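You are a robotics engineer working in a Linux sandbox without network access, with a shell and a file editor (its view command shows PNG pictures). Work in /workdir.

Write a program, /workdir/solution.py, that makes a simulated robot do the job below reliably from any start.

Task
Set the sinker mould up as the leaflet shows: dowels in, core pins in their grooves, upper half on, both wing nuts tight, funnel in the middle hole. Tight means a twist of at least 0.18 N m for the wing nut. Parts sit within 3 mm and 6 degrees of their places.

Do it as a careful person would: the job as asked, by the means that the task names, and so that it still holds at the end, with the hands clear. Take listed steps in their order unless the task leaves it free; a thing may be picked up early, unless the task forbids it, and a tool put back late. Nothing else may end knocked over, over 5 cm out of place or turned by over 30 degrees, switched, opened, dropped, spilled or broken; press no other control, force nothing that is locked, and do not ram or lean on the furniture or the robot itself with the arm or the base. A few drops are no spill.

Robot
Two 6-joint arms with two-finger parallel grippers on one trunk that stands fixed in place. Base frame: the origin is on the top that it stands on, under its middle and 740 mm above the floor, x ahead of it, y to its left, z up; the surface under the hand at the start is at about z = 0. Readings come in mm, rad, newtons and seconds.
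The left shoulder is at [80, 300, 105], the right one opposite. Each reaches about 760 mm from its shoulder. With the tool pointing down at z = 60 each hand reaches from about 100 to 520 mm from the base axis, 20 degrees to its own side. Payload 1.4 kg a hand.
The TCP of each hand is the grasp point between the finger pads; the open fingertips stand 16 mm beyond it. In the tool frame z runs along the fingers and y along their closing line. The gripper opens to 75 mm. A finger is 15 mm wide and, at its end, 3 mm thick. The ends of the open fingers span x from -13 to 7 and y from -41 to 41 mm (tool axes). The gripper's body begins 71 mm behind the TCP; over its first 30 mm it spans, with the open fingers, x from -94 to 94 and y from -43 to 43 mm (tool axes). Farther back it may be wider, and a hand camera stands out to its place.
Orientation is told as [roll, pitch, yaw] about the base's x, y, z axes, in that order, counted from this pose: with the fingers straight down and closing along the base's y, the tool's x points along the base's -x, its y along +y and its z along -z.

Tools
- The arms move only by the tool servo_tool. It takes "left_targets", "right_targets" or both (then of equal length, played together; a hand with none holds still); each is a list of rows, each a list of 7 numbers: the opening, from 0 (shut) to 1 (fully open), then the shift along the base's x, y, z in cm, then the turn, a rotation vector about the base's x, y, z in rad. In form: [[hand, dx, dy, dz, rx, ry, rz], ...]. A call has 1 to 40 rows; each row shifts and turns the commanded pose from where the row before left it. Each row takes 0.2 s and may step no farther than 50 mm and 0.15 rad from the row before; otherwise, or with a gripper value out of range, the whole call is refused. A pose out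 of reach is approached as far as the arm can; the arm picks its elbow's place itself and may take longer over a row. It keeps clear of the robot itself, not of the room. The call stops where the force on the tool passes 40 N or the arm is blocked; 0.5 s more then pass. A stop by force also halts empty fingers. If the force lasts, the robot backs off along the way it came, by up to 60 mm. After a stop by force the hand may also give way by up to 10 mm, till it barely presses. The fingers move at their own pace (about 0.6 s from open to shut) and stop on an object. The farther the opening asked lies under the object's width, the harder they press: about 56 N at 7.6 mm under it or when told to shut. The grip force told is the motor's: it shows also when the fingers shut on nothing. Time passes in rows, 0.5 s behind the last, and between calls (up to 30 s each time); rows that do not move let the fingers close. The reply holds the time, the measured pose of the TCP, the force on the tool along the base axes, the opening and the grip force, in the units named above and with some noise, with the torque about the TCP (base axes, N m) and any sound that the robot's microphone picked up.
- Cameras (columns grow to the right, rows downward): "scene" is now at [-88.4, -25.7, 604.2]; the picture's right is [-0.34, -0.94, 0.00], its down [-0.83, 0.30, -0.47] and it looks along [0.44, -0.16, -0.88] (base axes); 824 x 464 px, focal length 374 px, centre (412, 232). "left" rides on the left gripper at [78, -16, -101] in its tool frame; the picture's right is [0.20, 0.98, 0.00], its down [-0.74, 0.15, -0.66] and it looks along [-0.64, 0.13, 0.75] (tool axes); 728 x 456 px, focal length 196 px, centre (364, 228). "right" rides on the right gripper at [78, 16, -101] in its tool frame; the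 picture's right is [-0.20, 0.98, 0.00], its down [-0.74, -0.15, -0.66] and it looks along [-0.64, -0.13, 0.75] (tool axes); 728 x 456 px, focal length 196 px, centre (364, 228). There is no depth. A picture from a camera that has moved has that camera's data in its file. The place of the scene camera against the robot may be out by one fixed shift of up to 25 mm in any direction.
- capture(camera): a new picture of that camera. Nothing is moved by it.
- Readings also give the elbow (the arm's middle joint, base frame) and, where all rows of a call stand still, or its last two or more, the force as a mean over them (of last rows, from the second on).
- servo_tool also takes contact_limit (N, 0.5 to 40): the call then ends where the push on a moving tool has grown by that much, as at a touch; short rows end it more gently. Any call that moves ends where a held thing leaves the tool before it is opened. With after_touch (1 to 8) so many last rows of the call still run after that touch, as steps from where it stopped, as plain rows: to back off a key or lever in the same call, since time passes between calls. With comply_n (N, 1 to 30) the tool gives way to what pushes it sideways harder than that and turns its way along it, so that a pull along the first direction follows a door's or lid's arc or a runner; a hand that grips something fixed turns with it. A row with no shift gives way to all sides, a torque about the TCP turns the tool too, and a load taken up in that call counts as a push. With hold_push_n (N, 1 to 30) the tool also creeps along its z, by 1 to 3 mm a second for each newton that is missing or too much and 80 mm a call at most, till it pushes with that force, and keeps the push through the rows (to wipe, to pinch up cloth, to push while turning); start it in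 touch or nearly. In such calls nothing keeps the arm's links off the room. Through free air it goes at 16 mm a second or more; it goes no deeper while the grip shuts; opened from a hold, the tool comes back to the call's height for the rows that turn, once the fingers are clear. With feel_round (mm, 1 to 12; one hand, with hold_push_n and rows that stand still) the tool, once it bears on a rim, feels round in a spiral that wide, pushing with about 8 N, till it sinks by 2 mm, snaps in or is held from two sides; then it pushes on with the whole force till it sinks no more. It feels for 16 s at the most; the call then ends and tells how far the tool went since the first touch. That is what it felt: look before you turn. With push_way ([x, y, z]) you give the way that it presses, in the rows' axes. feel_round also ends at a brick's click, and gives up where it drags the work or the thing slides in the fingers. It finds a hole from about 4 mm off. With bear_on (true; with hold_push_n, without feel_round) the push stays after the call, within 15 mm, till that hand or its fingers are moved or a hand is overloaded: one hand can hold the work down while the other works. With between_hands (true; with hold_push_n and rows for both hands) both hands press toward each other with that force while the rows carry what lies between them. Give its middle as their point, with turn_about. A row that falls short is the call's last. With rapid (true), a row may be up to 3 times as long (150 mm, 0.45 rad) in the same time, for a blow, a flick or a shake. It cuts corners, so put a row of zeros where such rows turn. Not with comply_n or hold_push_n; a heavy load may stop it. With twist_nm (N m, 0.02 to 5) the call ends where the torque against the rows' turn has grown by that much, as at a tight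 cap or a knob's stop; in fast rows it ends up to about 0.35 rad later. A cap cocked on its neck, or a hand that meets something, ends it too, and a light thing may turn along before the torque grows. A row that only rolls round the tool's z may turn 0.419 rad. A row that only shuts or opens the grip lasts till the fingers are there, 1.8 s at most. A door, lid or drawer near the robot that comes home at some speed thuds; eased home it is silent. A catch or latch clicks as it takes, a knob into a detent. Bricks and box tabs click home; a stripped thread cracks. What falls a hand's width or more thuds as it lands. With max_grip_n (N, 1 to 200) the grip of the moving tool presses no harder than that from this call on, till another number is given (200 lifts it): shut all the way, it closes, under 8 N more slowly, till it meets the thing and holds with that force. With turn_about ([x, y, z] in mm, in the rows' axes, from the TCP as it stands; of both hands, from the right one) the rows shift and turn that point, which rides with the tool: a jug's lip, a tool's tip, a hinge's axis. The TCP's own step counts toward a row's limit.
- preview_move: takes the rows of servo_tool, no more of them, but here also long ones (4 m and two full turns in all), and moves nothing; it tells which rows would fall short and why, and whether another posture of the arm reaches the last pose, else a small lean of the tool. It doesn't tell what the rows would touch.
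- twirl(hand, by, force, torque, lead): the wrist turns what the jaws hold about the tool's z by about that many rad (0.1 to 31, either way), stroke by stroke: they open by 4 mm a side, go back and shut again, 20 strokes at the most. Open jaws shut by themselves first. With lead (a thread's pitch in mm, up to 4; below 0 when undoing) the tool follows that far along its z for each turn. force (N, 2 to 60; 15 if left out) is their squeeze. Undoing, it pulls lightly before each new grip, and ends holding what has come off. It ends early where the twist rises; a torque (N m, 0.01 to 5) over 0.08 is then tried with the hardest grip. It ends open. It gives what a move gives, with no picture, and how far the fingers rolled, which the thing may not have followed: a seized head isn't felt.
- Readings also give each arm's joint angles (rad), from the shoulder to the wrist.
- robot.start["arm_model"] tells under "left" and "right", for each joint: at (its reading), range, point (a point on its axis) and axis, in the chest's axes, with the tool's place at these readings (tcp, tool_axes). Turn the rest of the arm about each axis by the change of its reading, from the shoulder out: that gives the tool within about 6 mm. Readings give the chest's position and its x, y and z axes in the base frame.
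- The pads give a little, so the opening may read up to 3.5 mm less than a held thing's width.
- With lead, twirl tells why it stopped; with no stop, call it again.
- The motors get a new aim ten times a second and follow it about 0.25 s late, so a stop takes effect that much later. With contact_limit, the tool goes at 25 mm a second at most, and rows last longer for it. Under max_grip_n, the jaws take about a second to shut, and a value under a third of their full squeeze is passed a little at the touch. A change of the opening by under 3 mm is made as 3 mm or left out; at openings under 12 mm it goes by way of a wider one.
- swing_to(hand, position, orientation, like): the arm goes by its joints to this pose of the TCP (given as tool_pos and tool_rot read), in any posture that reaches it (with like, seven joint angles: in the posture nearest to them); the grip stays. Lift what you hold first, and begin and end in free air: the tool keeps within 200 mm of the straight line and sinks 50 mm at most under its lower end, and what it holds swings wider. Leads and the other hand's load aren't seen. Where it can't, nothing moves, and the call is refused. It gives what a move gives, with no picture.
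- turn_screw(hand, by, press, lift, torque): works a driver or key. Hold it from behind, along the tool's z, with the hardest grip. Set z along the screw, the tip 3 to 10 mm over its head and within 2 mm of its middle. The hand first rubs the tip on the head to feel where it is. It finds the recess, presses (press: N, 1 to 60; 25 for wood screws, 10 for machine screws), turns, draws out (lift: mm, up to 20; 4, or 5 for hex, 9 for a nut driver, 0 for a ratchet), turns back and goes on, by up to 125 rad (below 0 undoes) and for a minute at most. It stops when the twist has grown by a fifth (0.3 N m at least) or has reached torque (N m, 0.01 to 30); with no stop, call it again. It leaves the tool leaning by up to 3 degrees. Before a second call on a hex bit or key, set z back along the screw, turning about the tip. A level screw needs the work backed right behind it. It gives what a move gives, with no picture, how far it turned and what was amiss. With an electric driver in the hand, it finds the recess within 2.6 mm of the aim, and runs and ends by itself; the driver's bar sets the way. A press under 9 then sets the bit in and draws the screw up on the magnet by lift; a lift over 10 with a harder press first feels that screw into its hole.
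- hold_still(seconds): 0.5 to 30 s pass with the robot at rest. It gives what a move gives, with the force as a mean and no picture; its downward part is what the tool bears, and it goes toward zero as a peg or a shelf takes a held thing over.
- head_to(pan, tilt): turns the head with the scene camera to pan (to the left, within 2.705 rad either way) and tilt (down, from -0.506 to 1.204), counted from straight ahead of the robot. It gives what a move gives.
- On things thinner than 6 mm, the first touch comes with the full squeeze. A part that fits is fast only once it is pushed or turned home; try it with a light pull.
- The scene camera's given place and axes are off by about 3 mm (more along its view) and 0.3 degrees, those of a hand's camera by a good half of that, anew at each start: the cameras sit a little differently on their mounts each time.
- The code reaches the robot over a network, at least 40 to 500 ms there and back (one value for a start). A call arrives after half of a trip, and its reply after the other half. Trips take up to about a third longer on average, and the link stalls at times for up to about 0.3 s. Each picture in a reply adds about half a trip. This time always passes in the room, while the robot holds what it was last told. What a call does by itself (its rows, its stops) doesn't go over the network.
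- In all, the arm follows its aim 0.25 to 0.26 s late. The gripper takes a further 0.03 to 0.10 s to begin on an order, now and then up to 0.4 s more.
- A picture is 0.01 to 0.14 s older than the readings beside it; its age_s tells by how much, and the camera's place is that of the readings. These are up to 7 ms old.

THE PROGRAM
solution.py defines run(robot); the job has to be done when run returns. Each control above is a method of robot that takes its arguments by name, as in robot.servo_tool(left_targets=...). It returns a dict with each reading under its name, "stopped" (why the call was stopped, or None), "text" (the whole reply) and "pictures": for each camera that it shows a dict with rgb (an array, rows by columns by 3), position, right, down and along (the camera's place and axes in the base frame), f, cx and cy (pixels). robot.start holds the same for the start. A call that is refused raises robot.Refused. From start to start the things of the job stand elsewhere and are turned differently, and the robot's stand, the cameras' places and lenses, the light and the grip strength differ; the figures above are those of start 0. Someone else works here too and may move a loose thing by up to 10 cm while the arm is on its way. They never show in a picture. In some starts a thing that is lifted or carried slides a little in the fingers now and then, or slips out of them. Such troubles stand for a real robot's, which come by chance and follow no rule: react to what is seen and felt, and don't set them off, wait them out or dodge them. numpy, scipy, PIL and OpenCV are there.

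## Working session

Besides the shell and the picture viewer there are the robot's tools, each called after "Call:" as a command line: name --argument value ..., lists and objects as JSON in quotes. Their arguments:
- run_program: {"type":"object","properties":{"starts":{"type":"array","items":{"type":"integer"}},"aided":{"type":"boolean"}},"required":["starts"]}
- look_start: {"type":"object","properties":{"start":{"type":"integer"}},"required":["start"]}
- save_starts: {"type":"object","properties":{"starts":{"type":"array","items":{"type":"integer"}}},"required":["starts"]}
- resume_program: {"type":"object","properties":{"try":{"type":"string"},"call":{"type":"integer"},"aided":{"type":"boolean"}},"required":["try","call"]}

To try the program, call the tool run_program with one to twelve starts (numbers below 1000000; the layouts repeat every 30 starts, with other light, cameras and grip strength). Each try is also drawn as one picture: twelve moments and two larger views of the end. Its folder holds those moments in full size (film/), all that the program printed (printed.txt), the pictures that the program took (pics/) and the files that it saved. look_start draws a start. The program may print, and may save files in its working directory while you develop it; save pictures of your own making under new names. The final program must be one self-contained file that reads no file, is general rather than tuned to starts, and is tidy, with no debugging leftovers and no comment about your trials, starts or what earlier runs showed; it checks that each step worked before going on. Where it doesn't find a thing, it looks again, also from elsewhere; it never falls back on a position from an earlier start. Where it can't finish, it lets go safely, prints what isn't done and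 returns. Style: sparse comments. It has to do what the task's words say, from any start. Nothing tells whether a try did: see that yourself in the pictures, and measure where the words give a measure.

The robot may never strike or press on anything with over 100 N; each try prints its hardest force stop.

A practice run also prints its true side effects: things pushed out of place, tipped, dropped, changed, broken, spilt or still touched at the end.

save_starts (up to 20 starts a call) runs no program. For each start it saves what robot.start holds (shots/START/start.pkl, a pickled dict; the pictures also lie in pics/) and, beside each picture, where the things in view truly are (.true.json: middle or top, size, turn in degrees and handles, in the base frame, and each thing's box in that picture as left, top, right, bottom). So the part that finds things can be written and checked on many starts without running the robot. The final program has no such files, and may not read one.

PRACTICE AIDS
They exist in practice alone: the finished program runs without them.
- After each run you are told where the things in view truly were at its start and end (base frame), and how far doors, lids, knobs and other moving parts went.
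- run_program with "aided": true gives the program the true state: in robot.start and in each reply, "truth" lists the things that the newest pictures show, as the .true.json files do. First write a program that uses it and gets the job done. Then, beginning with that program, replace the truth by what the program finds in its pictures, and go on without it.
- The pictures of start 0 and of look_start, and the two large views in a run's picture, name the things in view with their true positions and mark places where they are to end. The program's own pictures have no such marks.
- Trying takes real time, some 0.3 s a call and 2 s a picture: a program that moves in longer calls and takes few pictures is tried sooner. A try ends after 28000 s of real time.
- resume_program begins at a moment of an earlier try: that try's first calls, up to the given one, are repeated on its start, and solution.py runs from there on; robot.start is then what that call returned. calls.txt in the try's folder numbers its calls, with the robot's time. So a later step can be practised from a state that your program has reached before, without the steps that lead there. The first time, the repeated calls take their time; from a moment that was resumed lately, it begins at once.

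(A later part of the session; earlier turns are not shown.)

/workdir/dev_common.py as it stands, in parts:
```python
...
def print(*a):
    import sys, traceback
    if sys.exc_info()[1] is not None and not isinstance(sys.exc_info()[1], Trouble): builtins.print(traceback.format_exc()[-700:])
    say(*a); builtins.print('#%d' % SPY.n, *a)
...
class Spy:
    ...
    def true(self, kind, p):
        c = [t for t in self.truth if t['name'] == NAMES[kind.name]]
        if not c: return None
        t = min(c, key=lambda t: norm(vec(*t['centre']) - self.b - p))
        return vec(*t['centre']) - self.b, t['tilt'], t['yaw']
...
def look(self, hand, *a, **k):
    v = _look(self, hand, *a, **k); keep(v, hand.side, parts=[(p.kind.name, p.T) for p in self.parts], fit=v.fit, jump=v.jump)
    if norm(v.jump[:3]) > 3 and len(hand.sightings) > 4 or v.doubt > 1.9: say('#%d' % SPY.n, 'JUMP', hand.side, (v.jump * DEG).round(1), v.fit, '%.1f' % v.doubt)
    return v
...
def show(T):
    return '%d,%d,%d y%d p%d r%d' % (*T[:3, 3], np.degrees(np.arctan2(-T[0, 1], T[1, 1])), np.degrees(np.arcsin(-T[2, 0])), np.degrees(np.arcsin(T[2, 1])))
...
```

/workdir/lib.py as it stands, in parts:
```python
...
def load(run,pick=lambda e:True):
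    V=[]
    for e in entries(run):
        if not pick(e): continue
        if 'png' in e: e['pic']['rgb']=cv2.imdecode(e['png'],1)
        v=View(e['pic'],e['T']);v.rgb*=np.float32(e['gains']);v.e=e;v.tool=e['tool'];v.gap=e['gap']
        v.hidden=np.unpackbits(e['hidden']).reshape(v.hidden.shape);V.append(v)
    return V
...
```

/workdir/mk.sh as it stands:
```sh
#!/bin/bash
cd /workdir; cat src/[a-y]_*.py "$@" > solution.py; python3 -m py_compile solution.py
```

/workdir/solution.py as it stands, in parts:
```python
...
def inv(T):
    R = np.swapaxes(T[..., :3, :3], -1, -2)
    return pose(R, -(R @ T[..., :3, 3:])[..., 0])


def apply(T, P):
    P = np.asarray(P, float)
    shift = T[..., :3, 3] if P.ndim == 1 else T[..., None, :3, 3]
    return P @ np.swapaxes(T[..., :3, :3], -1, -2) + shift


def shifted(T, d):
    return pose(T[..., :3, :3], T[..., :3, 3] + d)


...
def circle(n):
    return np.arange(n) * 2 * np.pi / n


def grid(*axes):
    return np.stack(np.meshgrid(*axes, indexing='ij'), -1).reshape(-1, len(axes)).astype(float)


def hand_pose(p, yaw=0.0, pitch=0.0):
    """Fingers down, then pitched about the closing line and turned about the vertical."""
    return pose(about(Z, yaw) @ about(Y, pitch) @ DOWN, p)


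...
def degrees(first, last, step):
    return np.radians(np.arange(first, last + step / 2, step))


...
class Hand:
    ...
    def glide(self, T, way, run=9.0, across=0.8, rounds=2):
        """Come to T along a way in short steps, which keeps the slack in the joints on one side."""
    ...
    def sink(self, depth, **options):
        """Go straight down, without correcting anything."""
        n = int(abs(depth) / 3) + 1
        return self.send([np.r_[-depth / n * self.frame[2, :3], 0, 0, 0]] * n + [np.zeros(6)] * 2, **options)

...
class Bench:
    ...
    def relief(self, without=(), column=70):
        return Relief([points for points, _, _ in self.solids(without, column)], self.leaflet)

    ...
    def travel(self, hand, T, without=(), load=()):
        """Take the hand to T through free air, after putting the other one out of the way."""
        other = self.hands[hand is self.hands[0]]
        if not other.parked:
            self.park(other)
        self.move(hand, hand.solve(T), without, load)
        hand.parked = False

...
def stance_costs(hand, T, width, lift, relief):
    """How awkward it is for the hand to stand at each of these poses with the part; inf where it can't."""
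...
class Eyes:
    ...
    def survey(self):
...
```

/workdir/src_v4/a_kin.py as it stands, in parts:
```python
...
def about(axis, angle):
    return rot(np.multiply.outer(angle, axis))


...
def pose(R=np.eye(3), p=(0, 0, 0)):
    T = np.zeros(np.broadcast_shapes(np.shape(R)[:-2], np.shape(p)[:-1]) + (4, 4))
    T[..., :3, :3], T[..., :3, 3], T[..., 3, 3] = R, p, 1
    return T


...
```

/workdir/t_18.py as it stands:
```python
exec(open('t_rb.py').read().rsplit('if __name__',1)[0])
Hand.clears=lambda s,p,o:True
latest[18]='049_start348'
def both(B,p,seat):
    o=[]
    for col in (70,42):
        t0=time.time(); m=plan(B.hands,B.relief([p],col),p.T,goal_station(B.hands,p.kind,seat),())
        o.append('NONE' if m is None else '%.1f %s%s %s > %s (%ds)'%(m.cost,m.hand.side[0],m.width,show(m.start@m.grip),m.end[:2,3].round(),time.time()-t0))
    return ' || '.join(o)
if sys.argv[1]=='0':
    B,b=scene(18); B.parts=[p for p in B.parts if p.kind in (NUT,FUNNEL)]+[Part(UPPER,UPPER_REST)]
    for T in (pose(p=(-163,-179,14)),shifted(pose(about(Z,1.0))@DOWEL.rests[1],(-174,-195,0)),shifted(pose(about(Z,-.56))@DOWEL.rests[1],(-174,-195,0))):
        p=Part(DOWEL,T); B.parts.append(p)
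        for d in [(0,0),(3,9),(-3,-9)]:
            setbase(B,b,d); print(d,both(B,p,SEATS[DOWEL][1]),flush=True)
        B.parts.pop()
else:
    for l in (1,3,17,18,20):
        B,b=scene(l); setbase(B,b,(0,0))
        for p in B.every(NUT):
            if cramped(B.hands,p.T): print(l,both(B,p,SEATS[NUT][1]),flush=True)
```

```bash
cd /workdir; cat src/a_kin.py | sed -n 1,200p; cat t_rb.py; grep -n "def hand_pose" -A12 src/*.py; grep -n "def hand_cloud" -B12 -A22 src/*.py; grep -n "class Relief" -A45 src/*.py
```

```text
"""Sets up the sinker mould: dowels, core pins, upper half, wing nuts, funnel."""
import copy
import itertools

import cv2
import numpy as np
from scipy.spatial import ConvexHull
from scipy.spatial.transform import Rotation

X, Y, Z = np.eye(3)
DOWN = np.diag([-1.0, 1.0, -1.0])
JOINTS = [0, 1, 3, 4, 5, 6]


class Trouble(Exception):
    pass


class NoWay(Trouble):
    pass


# ---------------------------------------------------------------- poses (single or stacked 4 x 4, in mm)

def vec(*a):
    return np.array(a, float)


def norm(v):
    return np.linalg.norm(v, axis=-1)


def unit(v):
    return np.asarray(v, float) / (norm(v)[..., None] + 1e-12)


def rot(w):
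    w = np.asarray(w, float)
    if w.ndim == 1:
        return cv2.Rodrigues(w)[0]
    return Rotation.from_rotvec(w.reshape(-1, 3)).as_matrix().reshape(w.shape + (3,))


def about(axis, angle):
    return rot(np.multiply.outer(angle, axis))


def rotvec(R):
    return Rotation.from_matrix(R[..., :3, :3]).as_rotvec()


def pose(R=np.eye(3), p=(0, 0, 0)):
    T = np.zeros(np.broadcast_shapes(np.shape(R)[:-2], np.shape(p)[:-1]) + (4, 4))
    T[..., :3, :3], T[..., :3, 3], T[..., 3, 3] = R, p, 1
    return T


def inv(T):
    R = np.swapaxes(T[..., :3, :3], -1, -2)
    return pose(R, -(R @ T[..., :3, 3:])[..., 0])


def apply(T, P):
    P = np.asarray(P, float)
    shift = T[..., :3, 3] if P.ndim == 1 else T[..., None, :3, 3]
    return P @ np.swapaxes(T[..., :3, :3], -1, -2) + shift


def shifted(T, d):
    return pose(T[..., :3, :3], T[..., :3, 3] + d)


def nudged(T, e):
    """T shifted by e[:3] and turned about its own origin by e[3:], both in the outer axes."""
    return pose(rot(e[..., 3:6]) @ T[..., :3, :3], T[..., :3, 3] + e[..., :3])


def gap_to(A, B):
    """The nudge that takes pose A to pose B."""
    return np.concatenate([B[..., :3, 3] - A[..., :3, 3], rotvec(B @ inv(A))], -1)


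def swing(a, b):
    """The shortest turn that takes direction a to direction b."""
    return rot(unit(np.cross(a, b)) * np.arccos(np.clip(a @ b, -1, 1)))


def wrap(a, period=2 * np.pi):
    return (a + period / 2) % period - period / 2


def circle(n):
    return np.arange(n) * 2 * np.pi / n


def grid(*axes):
    return np.stack(np.meshgrid(*axes, indexing='ij'), -1).reshape(-1, len(axes)).astype(float)


def hand_pose(p, yaw=0.0, pitch=0.0):
    """Fingers down, then pitched about the closing line and turned about the vertical."""
    return pose(about(Z, yaw) @ about(Y, pitch) @ DOWN, p)


class Chain:
    """Kinematics of one arm: base turn, three parallel joints, wrist bend, wrist roll."""

    def __init__(self, model, chest):
        self.at = np.array(model['at'])[JOINTS]
        self.lo, self.hi = np.array(model['range'])[JOINTS].T
        self.point = apply(chest, np.array(model['point'])[JOINTS])
        self.axis = unit(np.array(model['axis'])[JOINTS]) @ chest[:3, :3].T
        self.tool = chest @ pose(Rotation.from_matrix(np.array(model['tool_axes']).T).as_matrix(), model['tcp'])
        straight = vec(0, 0, np.pi / 2, 0, np.pi / 2, 0)
        links = self.links(straight)
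        self.point = np.array([apply(L, p) for L, p in zip(links, self.point)])
        self.axis = np.array([L[:3, :3] @ a for L, a in zip(links, self.axis)])
        self.tool, self.at = links[-1] @ self.tool, straight
        self.wrist = vec(self.point[4, 0], self.point[0, 1], self.point[5, 2])
        self.wrist_in_tool = apply(inv(self.tool), self.wrist)

    def links(self, q):
        T, out = np.eye(4), []
        for k, (a, p) in enumerate(zip(self.axis, self.point)):
            R = about(a, q[..., k] - self.at[k])
            T = T @ pose(R, p - R @ p)
            out.append(T)
        return out

    def fk(self, q):
        return self.links(q)[-1] @ self.tool

    def jacobian(self, q):
        links = self.links(q)
        tcp = (links[-1] @ self.tool)[:3, 3]
        axes = np.array([L[:3, :3] @ a for L, a in zip(links, self.axis)])
        points = np.array([apply(L, p) for L, p in zip(links, self.point)])
        return np.vstack([np.cross(axes, tcp - points).T, axes.T])

    def ik(self, T):
        """Elbow-up joint angles for a tool pose; beyond the arm's length the elbow comes out straight."""
        w = apply(T, self.wrist_in_tool) - self.point[0]
        turn = np.arctan2(w[..., 1], w[..., 0])
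        R = about(Z, -turn) @ T[..., :3, :3]
        pitch = wrap(np.arctan2(-R[..., 2, 2], R[..., 0, 2]))
        bend = np.arcsin(np.clip(R[..., 1, 2], -1, 1))
        rest = np.swapaxes(about(Y, pitch) @ about(Z, bend) @ self.tool[:3, :3], -1, -2) @ R
        roll = np.arctan2(rest[..., 1, 0], rest[..., 0, 0])
        w = np.stack([norm(w[..., :2]), 0 * turn, w[..., 2]], -1) + self.point[0]
        d = w - about(Y, pitch) @ (self.wrist - self.point[3]) - self.point[1]
        upper, fore = self.point[2] - self.point[1], self.point[3] - self.point[2]
        a, b, c = (norm(v[..., ::2]) for v in (upper, fore, d))
        elbow = np.arccos(np.clip((c * c - a * a - b * b) / (2 * a * b), -1, 1))
        lean = np.arctan2(d[..., 0], d[..., 2]) - np.arctan2(b * np.sin(elbow), a + b * np.cos(elbow))
        q2 = lean - np.arctan2(upper[0], upper[2])
        q3 = lean + elbow - np.arctan2(fore[0], fore[2]) - q2
        return self.at + np.stack([turn * self.axis[0, 2], q2, q3, pitch - q2 - q3, bend * self.axis[4, 2],
                                   roll * np.sign(self.axis[5] @ self.tool[:3, 2])], -1)

    def margin(self, q):
        """How far (rad) the tightest joint is from its end; below 0 out of reach."""
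        return np.minimum(np.minimum(q - self.lo, self.hi - q).min(-1), q[..., 2] - 0.55)
exec(open('t_fr.py').read().rsplit('if __name__',1)[0])
def show(T): return '%d,%d,%d y%d p%d r%d' % (*T[:3, 3], np.degrees(np.arctan2(-T[0, 1], T[1, 1])), np.degrees(np.arcsin(-T[2, 0])), np.degrees(np.arcsin(T[2, 1])))
import os
latest={}
for d in sorted(glob.glob('runs/0[34]*_start*')):
    if os.path.exists(d+'/log.pkl') and not d.startswith('runs/037') and not d.startswith('runs/040'): latest[int(d.split('start')[1])%30]=d[5:]
def scene(l):
    run=latest[l]; leaf=None; parts=None
    for e in entries(run):
        if e['tag']=='scene' and e['leaflet'] is not None: leaf=e['leaflet']
        if 'held' in e: break
        if 'parts' in e: parts=e['parts']
    B=Bench(Fake(l)); B.leaflet=leaf
    tr=json.load(open(f'shots/{l}/pics/000_scene.true.json')); tr=tr if isinstance(tr,list) else tr.get('things',tr)
    b=vec(*[t for t in tr if t['name']=='casting board'][0]['centre'][:2],0)
    B.parts=[Part(KINDS[k],T) for k,T in parts if k in ('wing nut','funnel')]+[Part(k,s) for k in (DOWEL,PIN,UPPER) for s in SEATS[k]]
    return B,b
def setbase(B,b,d):
    B.base=pose(p=-b+(*d,0))
    for h in B.hands: h.base=B.base; h.frame=pose(p=-b)
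if __name__=='__main__':
  for l in range(int(sys.argv[1]),30,2):
    if l not in latest: print(l,'no log'); continue
    B,b=scene(l); o=[]
    for p in B.every(NUT):
        c=[]
        for d in [(0,0),(3,9),(-3,-9)]:
            setbase(B,b,d); m=plan(B.hands,B.relief([p]),p.T,goal_station(B.hands,NUT,SEATS[NUT][1]),())
            c.append('NONE' if m is None else '%.0f%s%d'%(m.cost,m.hand.side[0],m.width))
        o.append('%s %s'%(p.place[:2].round(),' '.join(c)))
    print(l,' | '.join(o),flush=True)
src/a_kin.py:100:def hand_pose(p, yaw=0.0, pitch=0.0):
src/a_kin.py-101-    """Fingers down, then pitched about the closing line and turned about the vertical."""
src/a_kin.py-102-    return pose(about(Z, yaw) @ about(Y, pitch) @ DOWN, p)
src/a_kin.py-103-
src/a_kin.py-104-
src/a_kin.py-105-class Chain:
src/a_kin.py-106-    """Kinematics of one arm: base turn, three parallel joints, wrist bend, wrist roll."""
src/a_kin.py-107-
src/a_kin.py-108-    def __init__(self, model, chest):
src/a_kin.py-109-        self.at = np.array(model['at'])[JOINTS]
src/a_kin.py-110-        self.lo, self.hi = np.array(model['range'])[JOINTS].T
src/a_kin.py-111-        self.point = apply(chest, np.array(model['point'])[JOINTS])
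src/a_kin.py-112-        self.axis = unit(np.array(model['axis'])[JOINTS]) @ chest[:3, :3].T
src/d_parts.py-91-
src/d_parts.py-92-    @property
src/d_parts.py-93-    def place(self):
src/d_parts.py-94-        return self.T[:3, 3]
src/d_parts.py-95-
src/d_parts.py-96-    @property
src/d_parts.py-97-    def mark(self):
src/d_parts.py-98-        return apply(self.T, self.kind.mark)
src/d_parts.py-99-
src/d_parts.py-100-
src/d_parts.py-101-# ---------------------------------------------------------------- what the hands must keep clear of
src/d_parts.py-102-
src/d_parts.py:103:def hand_cloud(gap):
src/d_parts.py-104-    """Points on the hand's surface, in the tool frame."""
src/d_parts.py-105-    points = []
src/d_parts.py-106-    for z in (14, 9, 4, -2, -8, -14, -20, -27, -34, -41, -48, -56):
src/d_parts.py-107-        thick, back = (np.interp(-z, -FINGER[:, 0], FINGER[:, k]) for k in (1, 2))
src/d_parts.py-108-        for x in np.linspace(7, back, int((7 - back) / (4 if z > 0 else 8)) + 2):
src/d_parts.py-109-            outer = gap / 2 + 1.2 + thick * np.interp(x, (back, 0), (0.6, 1))
src/d_parts.py-110-            points += [(x, s * y, z) for s in (1, -1) for y in (gap / 2, outer)]
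src/d_parts.py-111-    body = grid(np.linspace(-94, 12, 9), np.linspace(-56, 56, 9), [-62])
src/d_parts.py-112-    rails = np.vstack([grid([-94], np.linspace(-56, 56, 9), (-76, -90, -105)), grid((-44, 12), (-57, 57), (-80, -105))])
src/d_parts.py-113-    camera = grid((20, 35, 50, 65, 80, 95), (-29, -15, 0, 15, 29), (-97, -120))
src/d_parts.py-114-    wrist = lathe((42, -130), (45, -165), (80, -185), (80, -215), n=12) - 44 * X
src/d_parts.py-115-    return np.vstack([points, body, rails, camera, wrist])
src/d_parts.py-116-
src/d_parts.py-117-
src/d_parts.py-118-class Relief:
src/d_parts.py-119-    """The height of everything on the table, also widened by several radii."""
src/d_parts.py-120-
src/d_parts.py-121-    RADII, REACH = (0, 2, 4, 7, 11, 16), np.array([420, 560])
src/d_parts.py-122-
src/d_parts.py-123-    def __init__(self, solids, leaflet):
src/d_parts.py-124-        height = np.zeros(2 * self.REACH, np.float32)
src/d_parts.py-125-        for P in sorted(solids, key=lambda P: P[:, 2].max()):
src/d_parts.py:118:class Relief:
src/d_parts.py-119-    """The height of everything on the table, also widened by several radii."""
src/d_parts.py-120-
src/d_parts.py-121-    RADII, REACH = (0, 2, 4, 7, 11, 16), np.array([420, 560])
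src/d_parts.py-122-
src/d_parts.py-123-    def __init__(self, solids, leaflet):
src/d_parts.py-124-        height = np.zeros(2 * self.REACH, np.float32)
src/d_parts.py-125-        for P in sorted(solids, key=lambda P: P[:, 2].max()):
src/d_parts.py-126-            hull = cv2.convexHull(np.round((P[:, :2] + self.REACH)[:, ::-1] * 4).astype(np.int32))
src/d_parts.py-127-            cv2.fillConvexPoly(height, hull, float(max(P[:, 2].max(), 0)), shift=2)
src/d_parts.py-128-        if leaflet is not None:
src/d_parts.py-129-            L = np.float32(inv(leaflet) @ pose(p=(*-self.REACH, 0)))
src/d_parts.py-130-            x, y = np.indices(height.shape, np.float32, sparse=True)
src/d_parts.py-131-            deep, across = (x * row[0] + row[3] + y * row[1] for row in L[:2])
src/d_parts.py-132-            sheet = np.where((deep > -3) & (abs(across) < 215), np.minimum(deep * 1.45 + 10, 270), 0)
src/d_parts.py-133-            height = np.maximum(height, sheet.astype(np.float32))
src/d_parts.py-134-        self.maps = np.repeat(height[None], len(self.RADII), 0)
src/d_parts.py-135-        for k in range(self.RADII[-1]):
src/d_parts.py-136-            height = cv2.dilate(height, cv2.getStructuringElement((cv2.MORPH_CROSS, cv2.MORPH_RECT)[k % 2], (3, 3)))
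src/d_parts.py-137-            if k + 1 in self.RADII:
src/d_parts.py-138-                self.maps[self.RADII.index(k + 1)] = height
src/d_parts.py-139-
src/d_parts.py-140-    def cell(self, P):
src/d_parts.py-141-        i, j = (np.clip(P[..., k] + self.REACH[k] + 0.5, 0, 2 * self.REACH[k] - 1).astype(np.int32) for k in (0, 1))
src/d_parts.py-142-        return i * self.maps[0].shape[1] + j
src/d_parts.py-143-
src/d_parts.py-144-    def height(self, P, radius=0):
src/d_parts.py-145-        return self.maps[self.RADII.index(radius)].take(self.cell(P))
src/d_parts.py-146-
src/d_parts.py-147-    def headroom(self, T, cloud, radii):
src/d_parts.py-148-        """For each radius, the cloud's least height over what lies that near; more is asked far from the TCP."""
src/d_parts.py-149-        out, far = np.zeros((len(radii), len(T))), norm(cloud) > 60
src/d_parts.py-150-        layers = [self.RADII.index(r) + far * (0 < r < 7) * (self.RADII.index(7) - self.RADII.index(r)) for r in radii]
src/d_parts.py-151-        cloud, slack = np.float32(cloud), np.float32(0.05 * np.maximum(norm(cloud) - 45, 0))
src/d_parts.py-152-        for k in range(0, len(T), 300):
src/d_parts.py-153-            P = np.float32(T[k:k + 300, :3, :3]) @ cloud.T + np.float32(T[k:k + 300, :3, 3:])
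src/d_parts.py-154-            cell, z = self.cell(np.moveaxis(P, 1, 2)), P[:, 2] - slack
src/d_parts.py-155-            out[:, k:k + 300] = [np.min(z - self.maps.take(cell + layer * self.maps[0].size), -1) for layer in layers]
src/d_parts.py-156-        return out
src/d_parts.py-157-
src/d_parts.py-158-
src/d_parts.py-159-def corners(solid):
src/d_parts.py-160-    T, half = solid
src/d_parts.py-161-    return apply(T, grid((-1, 1), (-1, 1), (-1, 1)) * half)
```

```bash
cd /workdir; cat > dev_exp14.py <<'EOF'


def _run(robot):
    bench = Bench(robot); eyes = Eyes(bench)
    eyes.survey()
    hand = bench.hands[1]
    for x, y in [(90, -205), (96, -215), (108, -215), (118, -215), (90, -183), (90, -172), (60, -198), (30, -198)]:
        p = apply(bench.base, (x, y, 0)) * (1, 1, 0) + 30 * Z
        tries = grid(circle(24), degrees(-30, 30, 15))
        T = hand_pose(p, tries[:, 0], tries[:, 1])
        T = shifted(T, p - apply(T, (2, 0, 16)) - 16 * Z)
        cost = stance_costs(hand, T, 0, 55, bench.relief()) + 3 * abs(tries[:, 1])
        if not np.isfinite(cost.min()):
            print('no pose', x, y); continue
        T = T[cost.argmin()]
        hand.opening = 0.0
        try:
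            bench.travel(hand, shifted(T, 55 * Z))
            bench.look(hand)
            hand.glide(shifted(T, 52 * Z), -Z)
        except Trouble as t:
            print('trouble', x, y, t); continue
        z0, out, f0 = hand.T[2, 3], [], None
        for k in range(1, 13):
            hand.sink(4)
            f0 = hand.force if f0 is None else f0
            short = hand.T[2, 3] - (z0 - 4 * k)
            if short > 6: break
        tip = apply(inv(bench.base), apply(hand.T, (2, 0, 16)))
        print(x, y, show(T), 'tip', tip.round(1), 'short %.1f' % short, 'dF', (hand.force - f0).round(1))
        hand.sink(-4 * k)
EOF
./mk.sh dev_common.py dev_exp14.py; python3 - <<'EOF'
import json
for l in (5,6,7,8):
    tr=json.load(open(f'/workdir/shots/{l}/pics/000_scene.true.json')); tr=tr if isinstance(tr,list) else tr.get('things',tr)
    print(l,[(t['name'][:6],[round(v) for v in t['centre'][:2]]) for t in tr if t['name'] in ('wing nut','pouring funnel','casting board')])
EOF
```

```text
5 [('pourin', [388, -246]), ('wing n', [241, -258]), ('wing n', [163, -133]), ('castin', [340, 0])]
6 [('pourin', [296, -251]), ('wing n', [475, -176]), ('wing n', [486, -112]), ('castin', [340, 0])]
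7 [('pourin', [279, -316]), ('wing n', [241, -238]), ('wing n', [300, -174]), ('castin', [290, 0])]
8 [('pourin', [450, -214]), ('wing n', [333, -218]), ('wing n', [316, -293]), ('castin', [340, 0])]
```

Call:
run_program --starts '[6]' --aided true

```text
start 6: the program ran to its end; ended at 166 s after 102 calls; force stops 0; side effects: none; picture: runs/058_start6/film.png
truly, at the start (base frame, mm): core pin middle [267.0, 210.0, 28.0], turned -90.0 degrees; core pin middle [267.0, 160.0, 28.0], turned -90.0 degrees; core pin middle [382.0, 210.0, 28.0], turned -90.0 degrees; core pin middle [382.0, 160.0, 28.0], turned -90.0 degrees; steel dowel middle [165.0, -206.0, 14.0], turned 103.0 degrees; steel dowel middle [373.0, -284.0, 14.0], turned -7.0 degrees; upper mould half middle [405.0, 0.0, 30.0], turned -90.0 degrees; pouring funnel middle [296.0, -251.0, 33.0], turned 177.0 degrees; wing nut middle [475.0, -176.0, 22.0], turned -136.0 degrees; wing nut middle [486.0, -112.0, 22.0], turned -86.0 degrees; casting board middle [340.0, 0.0, 14.0], turned -90.0 degrees; sinker mould middle [266.0, 0.0, 49.0], turned -90.0 degrees; mould leaflet middle [618.0, -1.0, 133.0], turned -90.0 degrees
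truly, at the end (base frame, mm): core pin middle [267.0, 160.0, 28.0], turned -90.0 degrees; steel dowel middle [165.0, -206.0, 14.0], turned 103.0 degrees; steel dowel middle [373.0, -284.0, 14.0], turned -7.0 degrees; upper mould half middle [405.0, 0.0, 30.0], turned -90.0 degrees; pouring funnel middle [296.0, -251.0, 33.0], turned 177.0 degrees; wing nut middle [475.0, -176.0, 22.0], turned -136.0 degrees; wing nut middle [486.0, -112.0, 22.0], turned -86.0 degrees; sinker mould middle [266.0, 0.0, 49.0], turned -90.0 degrees; casting board middle [340.0, 0.0, 14.0], turned -90.0 degrees
#57 no pose 90 -205
#57 no pose 96 -215
#57 no pose 108 -215
#57 no pose 118 -215
#77 90 -183 -242,-181,26 y29 p-29 r0 tip [  89.5 -182.5   18. ] short -0.9 dF [-1.   1.4 -0.3]
#101 90 -172 -242,-170,26 y29 p-29 r0 tip [  90.6 -171.    18.1] short 0.6 dF [-0.2  0.6  0.1]
#102 no pose 60 -198
#102 no pose 30 -198
```

```bash
cd /workdir; python3 - <<'EOF'
s=open('dev_exp14.py').read()
s=s.replace("[(90, -205), (96, -215), (108, -215), (118, -215), (90, -183), (90, -172), (60, -198), (30, -198)]","[(118, -215), (108, -215), (96, -215), (90, -205), (90, -195), (70, -198)]")
s=s.replace("tries = grid(circle(24), degrees(-30, 30, 15))\n        T = hand_pose(p, tries[:, 0], tries[:, 1])","tries = grid(circle(24), degrees(-45, 45, 15), degrees(-15, 15, 15))\n        T = hand_pose(p, tries[:, 0], tries[:, 1]) @ pose(about(X, tries[:, 2]))")
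s=s.replace("bench.relief()) + 3 * abs(tries[:, 1])","bench.relief(column=60)) + 2 * abs(tries[:, 1]) + 2 * abs(tries[:, 2])")
open('dev_exp14.py','w').write(s)
EOF
./mk.sh dev_common.py dev_exp14.py
```

```text
(no output)
```

Call:
run_program --starts '[6]' --aided true

```text
start 6: the program ran to its end; ended at 237 s after 171 calls; force stops 0; side effects: none; picture: runs/059_start6/film.png
truly, at the start (base frame, mm): core pin middle [267.0, 210.0, 28.0], turned -90.0 degrees; core pin middle [267.0, 160.0, 28.0], turned -90.0 degrees; core pin middle [382.0, 210.0, 28.0], turned -90.0 degrees; core pin middle [382.0, 160.0, 28.0], turned -90.0 degrees; steel dowel middle [165.0, -206.0, 14.0], turned 103.0 degrees; steel dowel middle [373.0, -284.0, 14.0], turned -7.0 degrees; upper mould half middle [405.0, 0.0, 30.0], turned -90.0 degrees; pouring funnel middle [296.0, -251.0, 33.0], turned 177.0 degrees; wing nut middle [475.0, -176.0, 22.0], turned -136.0 degrees; wing nut middle [486.0, -112.0, 22.0], turned -86.0 degrees; casting board middle [340.0, 0.0, 14.0], turned -90.0 degrees; sinker mould middle [266.0, 0.0, 49.0], turned -90.0 degrees; mould leaflet middle [618.0, -1.0, 133.0], turned -90.0 degrees
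truly, at the end (base frame, mm): core pin middle [267.0, 210.0, 28.0], turned -90.0 degrees; core pin middle [267.0, 160.0, 28.0], turned -90.0 degrees; steel dowel middle [165.0, -206.0, 14.0], turned 103.0 degrees; steel dowel middle [373.0, -284.0, 14.0], turned -7.0 degrees; upper mould half middle [405.0, 0.0, 30.0], turned -90.0 degrees; pouring funnel middle [296.0, -251.0, 33.0], turned 177.0 degrees; wing nut middle [475.0, -176.0, 22.0], turned -136.0 degrees; wing nut middle [486.0, -112.0, 22.0], turned -86.0 degrees; sinker mould middle [266.0, 0.0, 49.0], turned -90.0 degrees; casting board middle [340.0, 0.0, 14.0], turned -90.0 degrees
#82 118 -215 -217,-213,28 y18 p-14 r-14 tip [ 116.8 -215.1   20.2] short 2.3 dF [-1.5  2.3  0.3]
#106 108 -215 -227,-213,28 y18 p-14 r-14 tip [ 106.4 -215.1   18.8] short 0.3 dF [ 0.5 -1.3  1. ]
#123 96 -215 -239,-213,28 y18 p-14 r-14 tip [  95.  -215.4   55.1] short 9.2 dF [ 0.8 -0.6  4.7]
#139 90 -205 -245,-203,28 y18 p-14 r-14 tip [  89.3 -204.8   55.4] short 7.8 dF [ 1.6 -2.6  4.8]
#157 90 -195 -245,-193,28 y18 p-14 r-14 tip [  89.8 -195.7   52.6] short 8.1 dF [0.5 1.2 3.5]
#170 70 -198 -265,-196,28 y18 p-14 r-14 tip [  68.8 -198.2   55.8] short 8.6 dF [ 1.6 -1.8  5.7]
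```

```bash
cd /workdir; cp final_v4.py solution.py
cat lib.py | head -30; cat t_fr.py | head -30; nproc; (time python3 t_18.py 1) 2>&1 | tail -12
```

```text
import glob,pickle
for f in sorted(glob.glob('/workdir/src/[a-y]_*.py')): exec(compile(open(f).read(),f,'exec'))
np.set_printoptions(precision=2,suppress=True,linewidth=170)
DEG=vec(1,1,1,57.3,57.3,57.3)
from mont import mont
def views(run,tag=None):
    out=[]
    for e in pickle.load(open(f'/workdir/runs/{run}/log.pkl','rb')):
        if tag is not None and not e['tag'].startswith(tag): continue
        v=View(e["pic"],e["T"]);v.rgb*=np.float32(e.get("gains",1));v.e=e;v.tool=e['tool'];v.gap=e['gap']
        if e['tool'] is not None: v.hide_hand(e['tool'],e['gap'])
        out.append(v)
    return out
def ortho(v,T,half,res=.1,grid=5,gamma=.8):
    a,b=np.meshgrid(np.arange(-half[0],half[0],res),np.arange(half[1],-half[1],-res))
    im=sample(v.e['pic']['rgb'].astype('f4'),v.project(apply(T,np.stack([a,b,a*0],-1))))
    im=(255*np.clip(im[:,:,::-1]/255,0,1)**gamma).astype(np.uint8).copy()
    for t in np.arange(-200,200,grid):
        for u in np.arange(-200,200,grid): cv2.circle(im,(int((t+half[0])/res),int((half[1]-u)/res)),1 if t and u else 2,(0,255,0),-1)
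    return im
def zoom(v,P,r=40,k=5,marks=(),gamma=.8):
    c=np.round(v.project(vec(*P))).astype(int)
    M=np.array([[k,0,(r-c[0])*k+(k-1)/2],[0,k,(r-c[1])*k+(k-1)/2]],float)
    im=cv2.warpAffine((255*(v.e['pic']['rgb'][:,:,::-1]/255.)**gamma).astype(np.uint8),M,(2*r*k,2*r*k),flags=cv2.INTER_CUBIC)
    for i,m in enumerate(marks):
        for u in v.project(m): cv2.circle(im,tuple(np.clip(np.round((M@[*u,1])*16),-1e6,1e6).astype(int)),14,[(0,255,0),(255,0,255),(255,255,0)][i%3],-1,cv2.LINE_AA,4)
    return im[::-1,::-1].copy() if v.tool is not None else im
def entries(run):
    with open(f'/workdir/runs/{run}/log.pkl','rb') as f:
        while True:
exec(open('t_x.py').read().split("if __name__")[0])
import json
class Rep(Fake):
    def __init__(s,n): s.start=pickle.load(open(f'shots/{n}/start.pkl','rb')); s.pic=None
    def capture(s,camera): return s.start if s.pic is None else {'pictures':{camera:s.pic}}
def replay(run,upto=120,verbose=True):
    n=int(run.split('start')[1]); R=Rep(n); B=Bench(R)
    tr=json.load(open(f'shots/{n}/pics/000_scene.true.json')); tr=tr if isinstance(tr,list) else tr.get('things',tr)
    b=vec(*[t for t in tr if t['name']=='casting board'][0]['centre'][:2],0)
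    H={h.side:h for h in B.hands}; out=[]
    for e in entries(run):
        if e['n']>upto: break
        if e['tag']=='scene':
            if e['leaflet'] is not None: B.leaflet=e['leaflet']
            continue
        if e['tag'] not in H or 'held' in e: continue
        h=H[e['tag']]; e['pic']['rgb']=cv2.imdecode(e['png'],1); R.pic=e['pic']
        h.mount=inv(e['tool'])@e['T']; h.read=camera_pose(e['pic'])@inv(h.told_mount); h.q=h.chain.ik(h.read); h.gap=e['gap']
        B.parts=[Part(KINDS[k],T) for k,T in e['parts']]
        B.look(h)
        if len(h.sightings) in (5,12,25,40): out.append('%s%d %s'%(h.side[0],len(h.sightings),(apply(h.frame,h.chain.point[0])+b-h.chain.point[0])[:2].round(1)))
    if verbose: print(run,(B.base[:3,3]+b)[:2].round(1),'|',*out)
    return B
if __name__=='__main__':
    for r in sys.argv[1:]: replay(r,250)
2
1 25.1 l16.0 -168,-183,24 y-33 p14 r-11 > [100. 110.] (5s) || 22.4 l12.0 -177,-183,17 y-180 p0 r12 > [130. 340.] (5s)
3 22.2 l32.0 -161,-264,22 y-143 p30 r10 > [-40. 340.] (4s) || 21.1 l26.0 -154,-260,30 y-83 p30 r10 > [ 70. 100.] (4s)
17 21.7 l32.0 -148,-271,26 y-104 p30 r0 > [-30. 340.] (3s) || 20.8 l32.0 -148,-273,27 y-104 p30 r0 > [-30. 340.] (3s)
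18 21.0 r12.0 -182,-113,23 y119 p0 r12 > [ 130. -340.] (5s) || 21.6 l16.0 -173,-124,29 y-30 p29 r0 > [ 50. 240.] (3s)
18 12.8 r39 -43,-307,17 y63 p-22 r0 > [  50. -240.] (3s) || 12.8 r39 -43,-307,17 y63 p-22 r0 > [  50. -240.] (3s)

real	0m51.694s
user	0m51.863s
sys	0m0.271s
```

```bash
cd /workdir; python3 - <<'EOF'
import json
import numpy as np
for l in range(30):
    o=[]
    for cam in ('scene','right'):
        tr=json.load(open(f'/workdir/shots/{l}/pics/000_{cam}.true.json')); tr=tr if isinstance(tr,list) else tr.get('things',tr)
        for t in tr:
            if t['name'] in ('wing nut','pouring funnel','steel dowel'):
                x,y=t['centre'][:2]
                d=np.hypot(max(abs(x-60)-41,0),max(abs(y+300)-109,0))
                if d<75: o.append((t['name'][-6:],round(x),round(y),round(d),t['yaw'],t['tilt']))
    if o: print(l,set(o))
EOF
sed -n 1,263p src/e_find.py | grep -n "relief" 
```

```text
1 {('ng nut', 126, -195, 25, -57.0, 90)}
5 {(' dowel', 169, -234, 68, -50.0, 0)}
6 {(' dowel', 165, -206, 64, 103.0, 0)}
10 {(' dowel', 156, -193, 55, 147.0, 0)}
15 {(' dowel', 150, -164, 56, -162.0, 0)}
16 {(' dowel', 170, -204, 69, 160.0, 0)}
18 {(' dowel', 127, -229, 26, 23.0, 0), ('ng nut', 121, -172, 28, -174.0, 90)}
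19 {(' dowel', 164, -214, 63, -46.0, 0)}
23 {('funnel', 168, -198, 67, 81.0, 0)}
25 {('funnel', 170, -197, 69, -33.0, 0)}
202:def grounded(kind, T, relief):
205:    return shifted(T, Z * np.max(relief.height(P) - apply(T, kind.points)[:, 2]))
208:def locate(views, kind, spot, relief, likely=(), again=2):
210:    levels = np.unique(relief.height(spot + lathe((0, 0), (min(0.6 * kind.radius, 14), 0), n=8)).round())
230:            doubt += 0.03 * max(abs(grounded(kind, T, relief)[2, 3] - T[2, 3]) - 2, 0)
241:        results.append(locate(views, kind, apply(T, kind.mark), relief, (), again - 1))
245:def hot_spots(views, kind, relief, cells, count=6):
249:    ground, best = relief.height(cells), np.zeros(len(cells))
```

```bash
cd /workdir; sed -n 1,263p src/e_find.py
```

```text
# ---------------------------------------------------------------- seeing the loose parts

def ramp(x, zero, one):
    return np.clip((x - zero) / (one - zero), 0, 1)


def likeness(view, kind):
    """How much each pixel has the kind's colour, from 0 to 1."""
    if kind not in view.maps:
        r, g, b = np.moveaxis(view.rgb + 6, -1, 0)
        warm, level = np.log(r / b), (r + g + b) / 3
        on_metal = np.zeros_like(view.hidden)
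        view.fill(on_metal, grid((MOULD_X - 26, MOULD_X + 26), (-97, 97), (MOULD_TOP, UPPER_TOP)))
        if kind is NUT:
            like = ramp(np.log(g / b) + 0.3 * on_metal, 0.5, 0.8)
            glare = ramp(np.maximum(g, view.picture['rgb'][..., 1]), 225, 245) * (1 - on_metal)
            for shine in [ramp(g, 190, 215)] + [glare] * 8:
                like = np.maximum(like, shine * cv2.dilate(like, np.ones((5, 5), np.uint8)))
        elif kind is PIN:
            like = ramp((b - g) / np.maximum(cv2.dilate(b - g, np.ones((7, 7), np.uint8)), 45), 0.2, 0.8)
        elif kind is FUNNEL:
            like = np.maximum(ramp(warm, 0.5, 0.2) * ramp(level + 28 * on_metal, 125, 95), ramp(r, 60, 40))
        else:
            like = ramp(warm, 0.48, 0.16) * ramp(level, 35, 55)
            like = ramp(like, np.minimum(cv2.blur(like, (55, 55)), 0.4), 1)
        view.maps[kind] = like.astype(np.float32)
    return view.maps[kind]


def coloured(kind, T):
    """The pieces of a part that show its colour. A dowel's lower sides only mirror what is round it."""
    if kind is DOWEL:
        if abs(T[2, 2]) > 0.7:
            return [apply(T, lathe((5.3, 14 * np.sign(T[2, 2]))))]
        return [apply(T, lathe((4.5, -13.7), (4.5, 13.7))) + 2 * Z]
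    if kind is FUNNEL and UPPER_TOP < T[2, 3] < UPPER_TOP + 12:
        return [np.maximum(apply(T, kind.pieces[1]), (-np.inf, -np.inf, UPPER_TOP))]
    return [apply(T, piece) for piece in kind.pieces[:1 if kind is PIN else None]]


def outline(view, pieces):
    """The edges of the silhouette of convex pieces."""
    rows, hulls = [], []
    for P in pieces:
        uv = view.project(P)
        corner = cv2.convexHull(uv.astype(np.float32), returnPoints=False)[:, 0]
        a, b = P[corner], P[np.roll(corner, -1)]
        ends = np.cumsum(norm(b - a))
        s = np.arange(0.5, ends[-1], max(1.3, ends[-1] / 120))
        k = np.searchsorted(ends, s)
        tangent = unit(b - a)[k]
        point = b[k] - (ends[k] - s)[:, None] * tangent
        outward = unit(np.cross(tangent, point - view.T[:3, 3]))
        outward *= np.sign(np.sum(outward * (point - P.mean(0)), 1))[:, None]
        rows.append(np.c_[point, tangent, outward, np.zeros((len(s), 6))])
        hulls.append((uv[corner], unit(uv[np.roll(corner, -1)] - uv[corner])[:, ::-1] * (1, -1)))
    for i, own in enumerate(rows):
        uv = view.project(own[:, :3] + 0.8 * own[:, 6:9])
        covered = [np.all(np.sum((uv[:, None] - a) * n, -1) < 0, 1) for j, (a, n) in enumerate(hulls) if j != i]
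        rows[i] = own[~np.any(covered, 0)] if covered else own
    return Edges(np.vstack(rows))


def in_front(points, eye, centre):
    """The part of a convex solid that lies no deeper in the view than a small thing at the centre."""
    depth = (points - centre) @ unit(centre - eye) - 5
    a, b = np.nonzero((depth[:, None] < 0) & (depth > 0))
    cuts = points[a] + (points[b] - points[a]) * (depth[a] / (depth[a] - depth[b]))[:, None]
    return np.vstack([points[depth < 0], cuts])


def masked(view, kind, solids, centre=None):
    """A copy of the view that leaves out what has the kind's colour too, or stands in front of the centre."""
    out = copy.copy(view)
    out.hidden = np.zeros_like(view.hidden)
    probes = None if centre is None else centre + kind.radius * 0.5 * vec(X, -X, Y, -Y, 0 * Z)
    for points, colour, solid in solids:
        if colour in kind.mistaken:
            view.fill(out.hidden, points)
        elif solid and probes is not None and blocked(view.T[:3, 3], probes, [solid]).any():
            view.fill(out.hidden, in_front(points, view.T[:3, 3], centre))
        elif colour == 'bright' and kind is FUNNEL:
            view.fill(out.hidden, points, 0)
    out.hidden = cv2.dilate(out.hidden, np.ones((4, 4), np.uint8)) | view.hidden
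    return out


def overlap(view, kind, pieces):
    """Pixel counts (right colour in the silhouette, seen in it, stray round it, unseen) and where the colour pulls."""
    uvs = [view.project(P) for P in pieces]
    pad = int(5 * view.f / max(apply(inv(view.T), pieces[0][0])[2], 40)) + 2
    low = np.clip(np.vstack(uvs).min(0) - pad, 0, view.size).astype(int)
    high = np.clip(np.vstack(uvs).max(0) + pad + 1, 0, view.size).astype(int)
    if np.any(high <= low):
        return np.zeros(4), np.zeros(2)
    window = np.s_[low[1]:high[1], low[0]:high[0]]
    tells = view.hidden[window] == 0
    inside = np.zeros(tells.shape, np.uint8)
    for uv in uvs:
        cv2.fillConvexPoly(inside, cv2.convexHull(np.round((uv - low) * 16).astype(np.int32)), 1, shift=4)
    near = cv2.dilate(inside, np.ones((2 * pad + 1, 2 * pad + 1), np.uint8))
    whole = inside.sum()
    like, inside = likeness(view, kind)[window] * near * tells, (inside * tells).astype(np.float32)
    hit, a, b = np.sum(like * inside), cv2.moments(inside), cv2.moments(like)
    pull = vec(b['m10'], b['m01']) / max(b['m00'], 1) - vec(a['m10'], a['m01']) / max(a['m00'], 1)
    return vec(hit, a['m00'], b['m00'] - hit, whole - a['m00']), pull * (min(a['m00'], b['m00']) > 4)


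def markings(kind, T):
    """Edges on a part that has to be told from the mould, whose colour it shares; else None."""
    if kind is UPPER:
        return upper_edges().moved(T)
    if kind is DOWEL and abs(T[2, 2]) > 0.9 and T[2, 3] > MOULD_TOP - 3:
        return ellipse((0, 0, 14 * np.sign(T[2, 2])), 4.4, 4.4, BRIGHT, 32).moved(T)
    return None


def matches(view, kind, T, reach):
    """The part's edges that should show in the view, and those found there."""
    edges = markings(kind, T)
    if edges is not None:
        view, middle = view.whole, edges.point.mean(0)
        edges = view.visible(edges)
        if kind is UPPER:
            return edges, view.match(edges, reach)
        face = np.median(sample(view.rgb, view.project(middle + lathe((1.2, 0), (2.5, 0), n=8))), axis=0)
        unlike = cv2.transform(cv2.absdiff(view.rgb, (*map(float, face), 0)), np.full((1, 3), 1 / 3))
        return edges, view.match(edges, reach, 0.2, 1 / (1 + (unlike / 10) ** 2))
    edges = outline(view, coloured(kind, T))
    if kind is FUNNEL:
        edges.rows[:, 9:12] = DULL
        if unit(apply(inv(T), view.T[:3, 3]) - 19 * Z)[2] > 0.3:
            edges += ellipse((0, 0, 19), 16.3, 16.3, DARK, 90).moved(T)
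        edges = view.whole.visible(edges)
        return edges, view.whole.match(edges, reach, 4)
    edges = view.visible(edges)
    return edges, view.match(edges, reach, 0.2, likeness(view, kind))


def edge_share(views, kind, T):
    fitting = seen = 0
    for view in views:
        edges, found = matches(view, kind, T, 1.5)
        fitting, seen = fitting + np.sum(abs(view.misfit(*found, T[:3, 3])[0]) < 1), seen + len(edges.rows)
    return fitting / (seen + 5)


def coverage(views, kind, T):
    """How well the silhouette of a part at T covers the patches of its colour, from 0 to 1."""
    patches = [(kind, coloured(kind, T))] + [(NUT, [apply(T, PIN.pieces[1])])] * (kind is PIN)
    hit, area, stray, unseen = np.sum([overlap(view, *patch)[0] for view in views for patch in patches], 0)
    return hit / (area + stray + 0.15 * unseen + 8)


def agreement(views, kind, T):
    """How well a part at T explains the views, from 0 to 1."""
    if markings(kind, T) is not None:
        return edge_share(views, kind, T)
    if kind is FUNNEL:
        return (coverage(views, kind, T) + edge_share(views, kind, T)) / 2
    return coverage(views, kind, T)


def centred(views, kind, T, rise):
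    """T shifted so that the silhouettes sit on the coloured patches; rise is how free its height is."""
    pieces, rows, wanted = coloured(kind, T), [np.diag([0.05, 0.05, 1 / rise])], [np.zeros(3)]
    for view in views:
        pull = overlap(view, kind, pieces)[1]
        if pull.any():
            middle = pieces[0].mean(0)
            rows.append((view.project(middle + np.eye(3)) - view.project(middle)).T)
            wanted.append(pull)
    return shifted(T, np.linalg.lstsq(np.vstack(rows), np.concatenate(wanted), rcond=None)[0])


def fit(views, kind, T, sigma, axes=np.eye(3), reaches=(4, 2.5, 1.5)):
    """Refine a pose by edges. sigma says how far it may go in shift and turn, along the given axes."""
    start, both = T, np.kron(np.eye(2), axes)
    info = both @ np.diag(np.array(sigma, float) ** -2) @ both.T
    for reach in reaches:
        found = [matches(view, kind, T, reach)[1] for view in views]
        anchor = inv(T)
        for scale in (2.0, 1.2, 0.8):
            parts = [view.misfit(apply(T @ anchor, P), n, uv, T[:3, 3]) for view, (P, n, uv) in zip(views, found)]
            r, J = (np.concatenate(column) for column in zip(*parts))
            T = nudged(T, robust_step(r, J, max(scale * reach, 1.8), info, gap_to(start, T), 1.5)[0])
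    return T


RESTING, ROLLING = (20, 20, 0.15, 0.003, 0.003, 1), (20, 20, 0.15, 0.2, 0.003, 1)
FREE, NEAR, THREADED = (20, 20, 10, 1, 1, 1), (4, 4, 3, 0.05, 0.05, 0.2), (0.3, 0.3, 2, 0.01, 0.01, 0.15)


def slid(views, T):
    """The best pose for a pin that may have slid out of its groove from T."""
    return max((fit(views, PIN, shifted(T, -out * X), NEAR) for out in range(0, 25, 3)),
               key=lambda S: agreement(views, PIN, S))


def grounded(kind, T, relief):
    """T raised or lowered till the part touches what is under it."""
    P = apply(T, kind.points * (0.9, 0.9, 1))
    return shifted(T, Z * np.max(relief.height(P) - apply(T, kind.points)[:, 2]))


def locate(views, kind, spot, relief, likely=(), again=2):
    """The best pose for a part whose colour shows near the spot, and its agreement with the views."""
    levels = np.unique(relief.height(spot + lathe((0, 0), (min(0.6 * kind.radius, 14), 0), n=8)).round())
    tries = [(shifted(pose(about(Z, yaw)) @ rest, level * Z), RESTING) for level in levels[:3]
             for rest in kind.rests for yaw in circle(1 if kind.round and abs(rest[2, 2]) > 0.99 else 18)]
    if kind is NUT:
        tries += [(pose(about(Z, a) @ about(X, b) @ about(Z, c), (levels[0] + 10) * Z), FREE)
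                  for a, b, c in grid(circle(12), degrees(30, 150, 30), degrees(-30, 30, 30))]
    ranked = []
    for T, sigma in tries:
        T = centred(views, kind, shifted(T, (spot - apply(T, kind.mark)) * (1, 1, 0)), sigma[2] / 10)
        score = (coverage if kind is FUNNEL else agreement)(views, kind, T)
        ranked.append((score + 0.05 * (sigma is RESTING), T, sigma))
    results = [(0, None)]
    for _, T, sigma in sorted(ranked, key=lambda row: -row[0])[:6]:
        T = centred(views, kind, T, sigma[2] / 10)
        if kind is NUT and sigma is RESTING and abs(T[2, 2]) < 0.1:
            T = fit(views, kind, T, ROLLING, np.c_[T[:3, 2], np.cross(Z, T[:3, 2]), Z])
        else:
            T = fit(views, kind, T, sigma)
        loose = [(fit(views, kind, T, FREE, reaches=(3, 2, 1.5)), 0.03 if kind is NUT else 0.06)]
        for T, doubt in [(T, 0.02 * (sigma is FREE))] + loose * (kind is not DOWEL and len(views) > 1):
            doubt += 0.03 * max(abs(grounded(kind, T, relief)[2, 3] - T[2, 3]) - 2, 0)
            results.append((agreement(views, kind, T) - doubt, T))
    held = [T for T in homes(kind) if norm((apply(T, kind.mark) - spot)[:2]) < 14 + 80 * (kind is UPPER)]
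    for T in sorted(held, key=lambda T: -agreement(views, kind, T))[:3]:
        T = fit(views, kind, T, THREADED if kind is NUT else NEAR)
        results.append((agreement(views, kind, T) + 0.05, T))
    for T in likely:
        T = fit(views, kind, T, NEAR)
        results.append((agreement(views, kind, T) - 0.05, T))
    score, T = max(results, key=lambda row: row[0])
    if again and score > 0.15 and norm((apply(T, kind.mark) - spot)[:2]) > 7:
        results.append(locate(views, kind, apply(T, kind.mark), relief, (), again - 1))
    return max(results, key=lambda row: row[0])


def hot_spots(views, kind, relief, cells, count=6):
    """Places where several views show a patch of the kind's colour and size."""
    sizes = {DOWEL: ((28, 5), (8, 7)), NUT: ((9, 10),), FUNNEL: ((18, 15), (32, 15)),
             PIN: ((8, 8),), UPPER: ((18, 30),)}
    ground, best = relief.height(cells), np.zeros(len(cells))
    for height, radius in sizes[kind]:
        P, total, weight = cells + np.outer(ground + height, Z), 0, 0
        for view in views:
            like, scale = likeness(view, kind) * (view.hidden == 0), view.f / norm(P - view.T[:3, 3])
            uv, size = view.project(P).reshape(-1, 100, 2), radius * np.percentile(scale, 97)
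            inner, outer = (sample(cv2.GaussianBlur(like, (0, 0), k * size), uv).ravel() for k in (0.5, 2))
            w = view.shows(P) * scale ** 2
            total, weight = total + w * (inner - outer), weight + w
        best = np.maximum(best, total / (weight + 0.2))
    spots = []
    while len(spots) < count and best.max() > 0.12:
        spots.append(cells[best.argmax()])
        best[norm(cells - spots[-1]) < kind.radius] = 0
    return spots
```

```bash
cd /workdir; cmp solution.py final_v4.py && echo same; diff -r src src_v4 && echo srcsame
```

```text
same
srcsame
```

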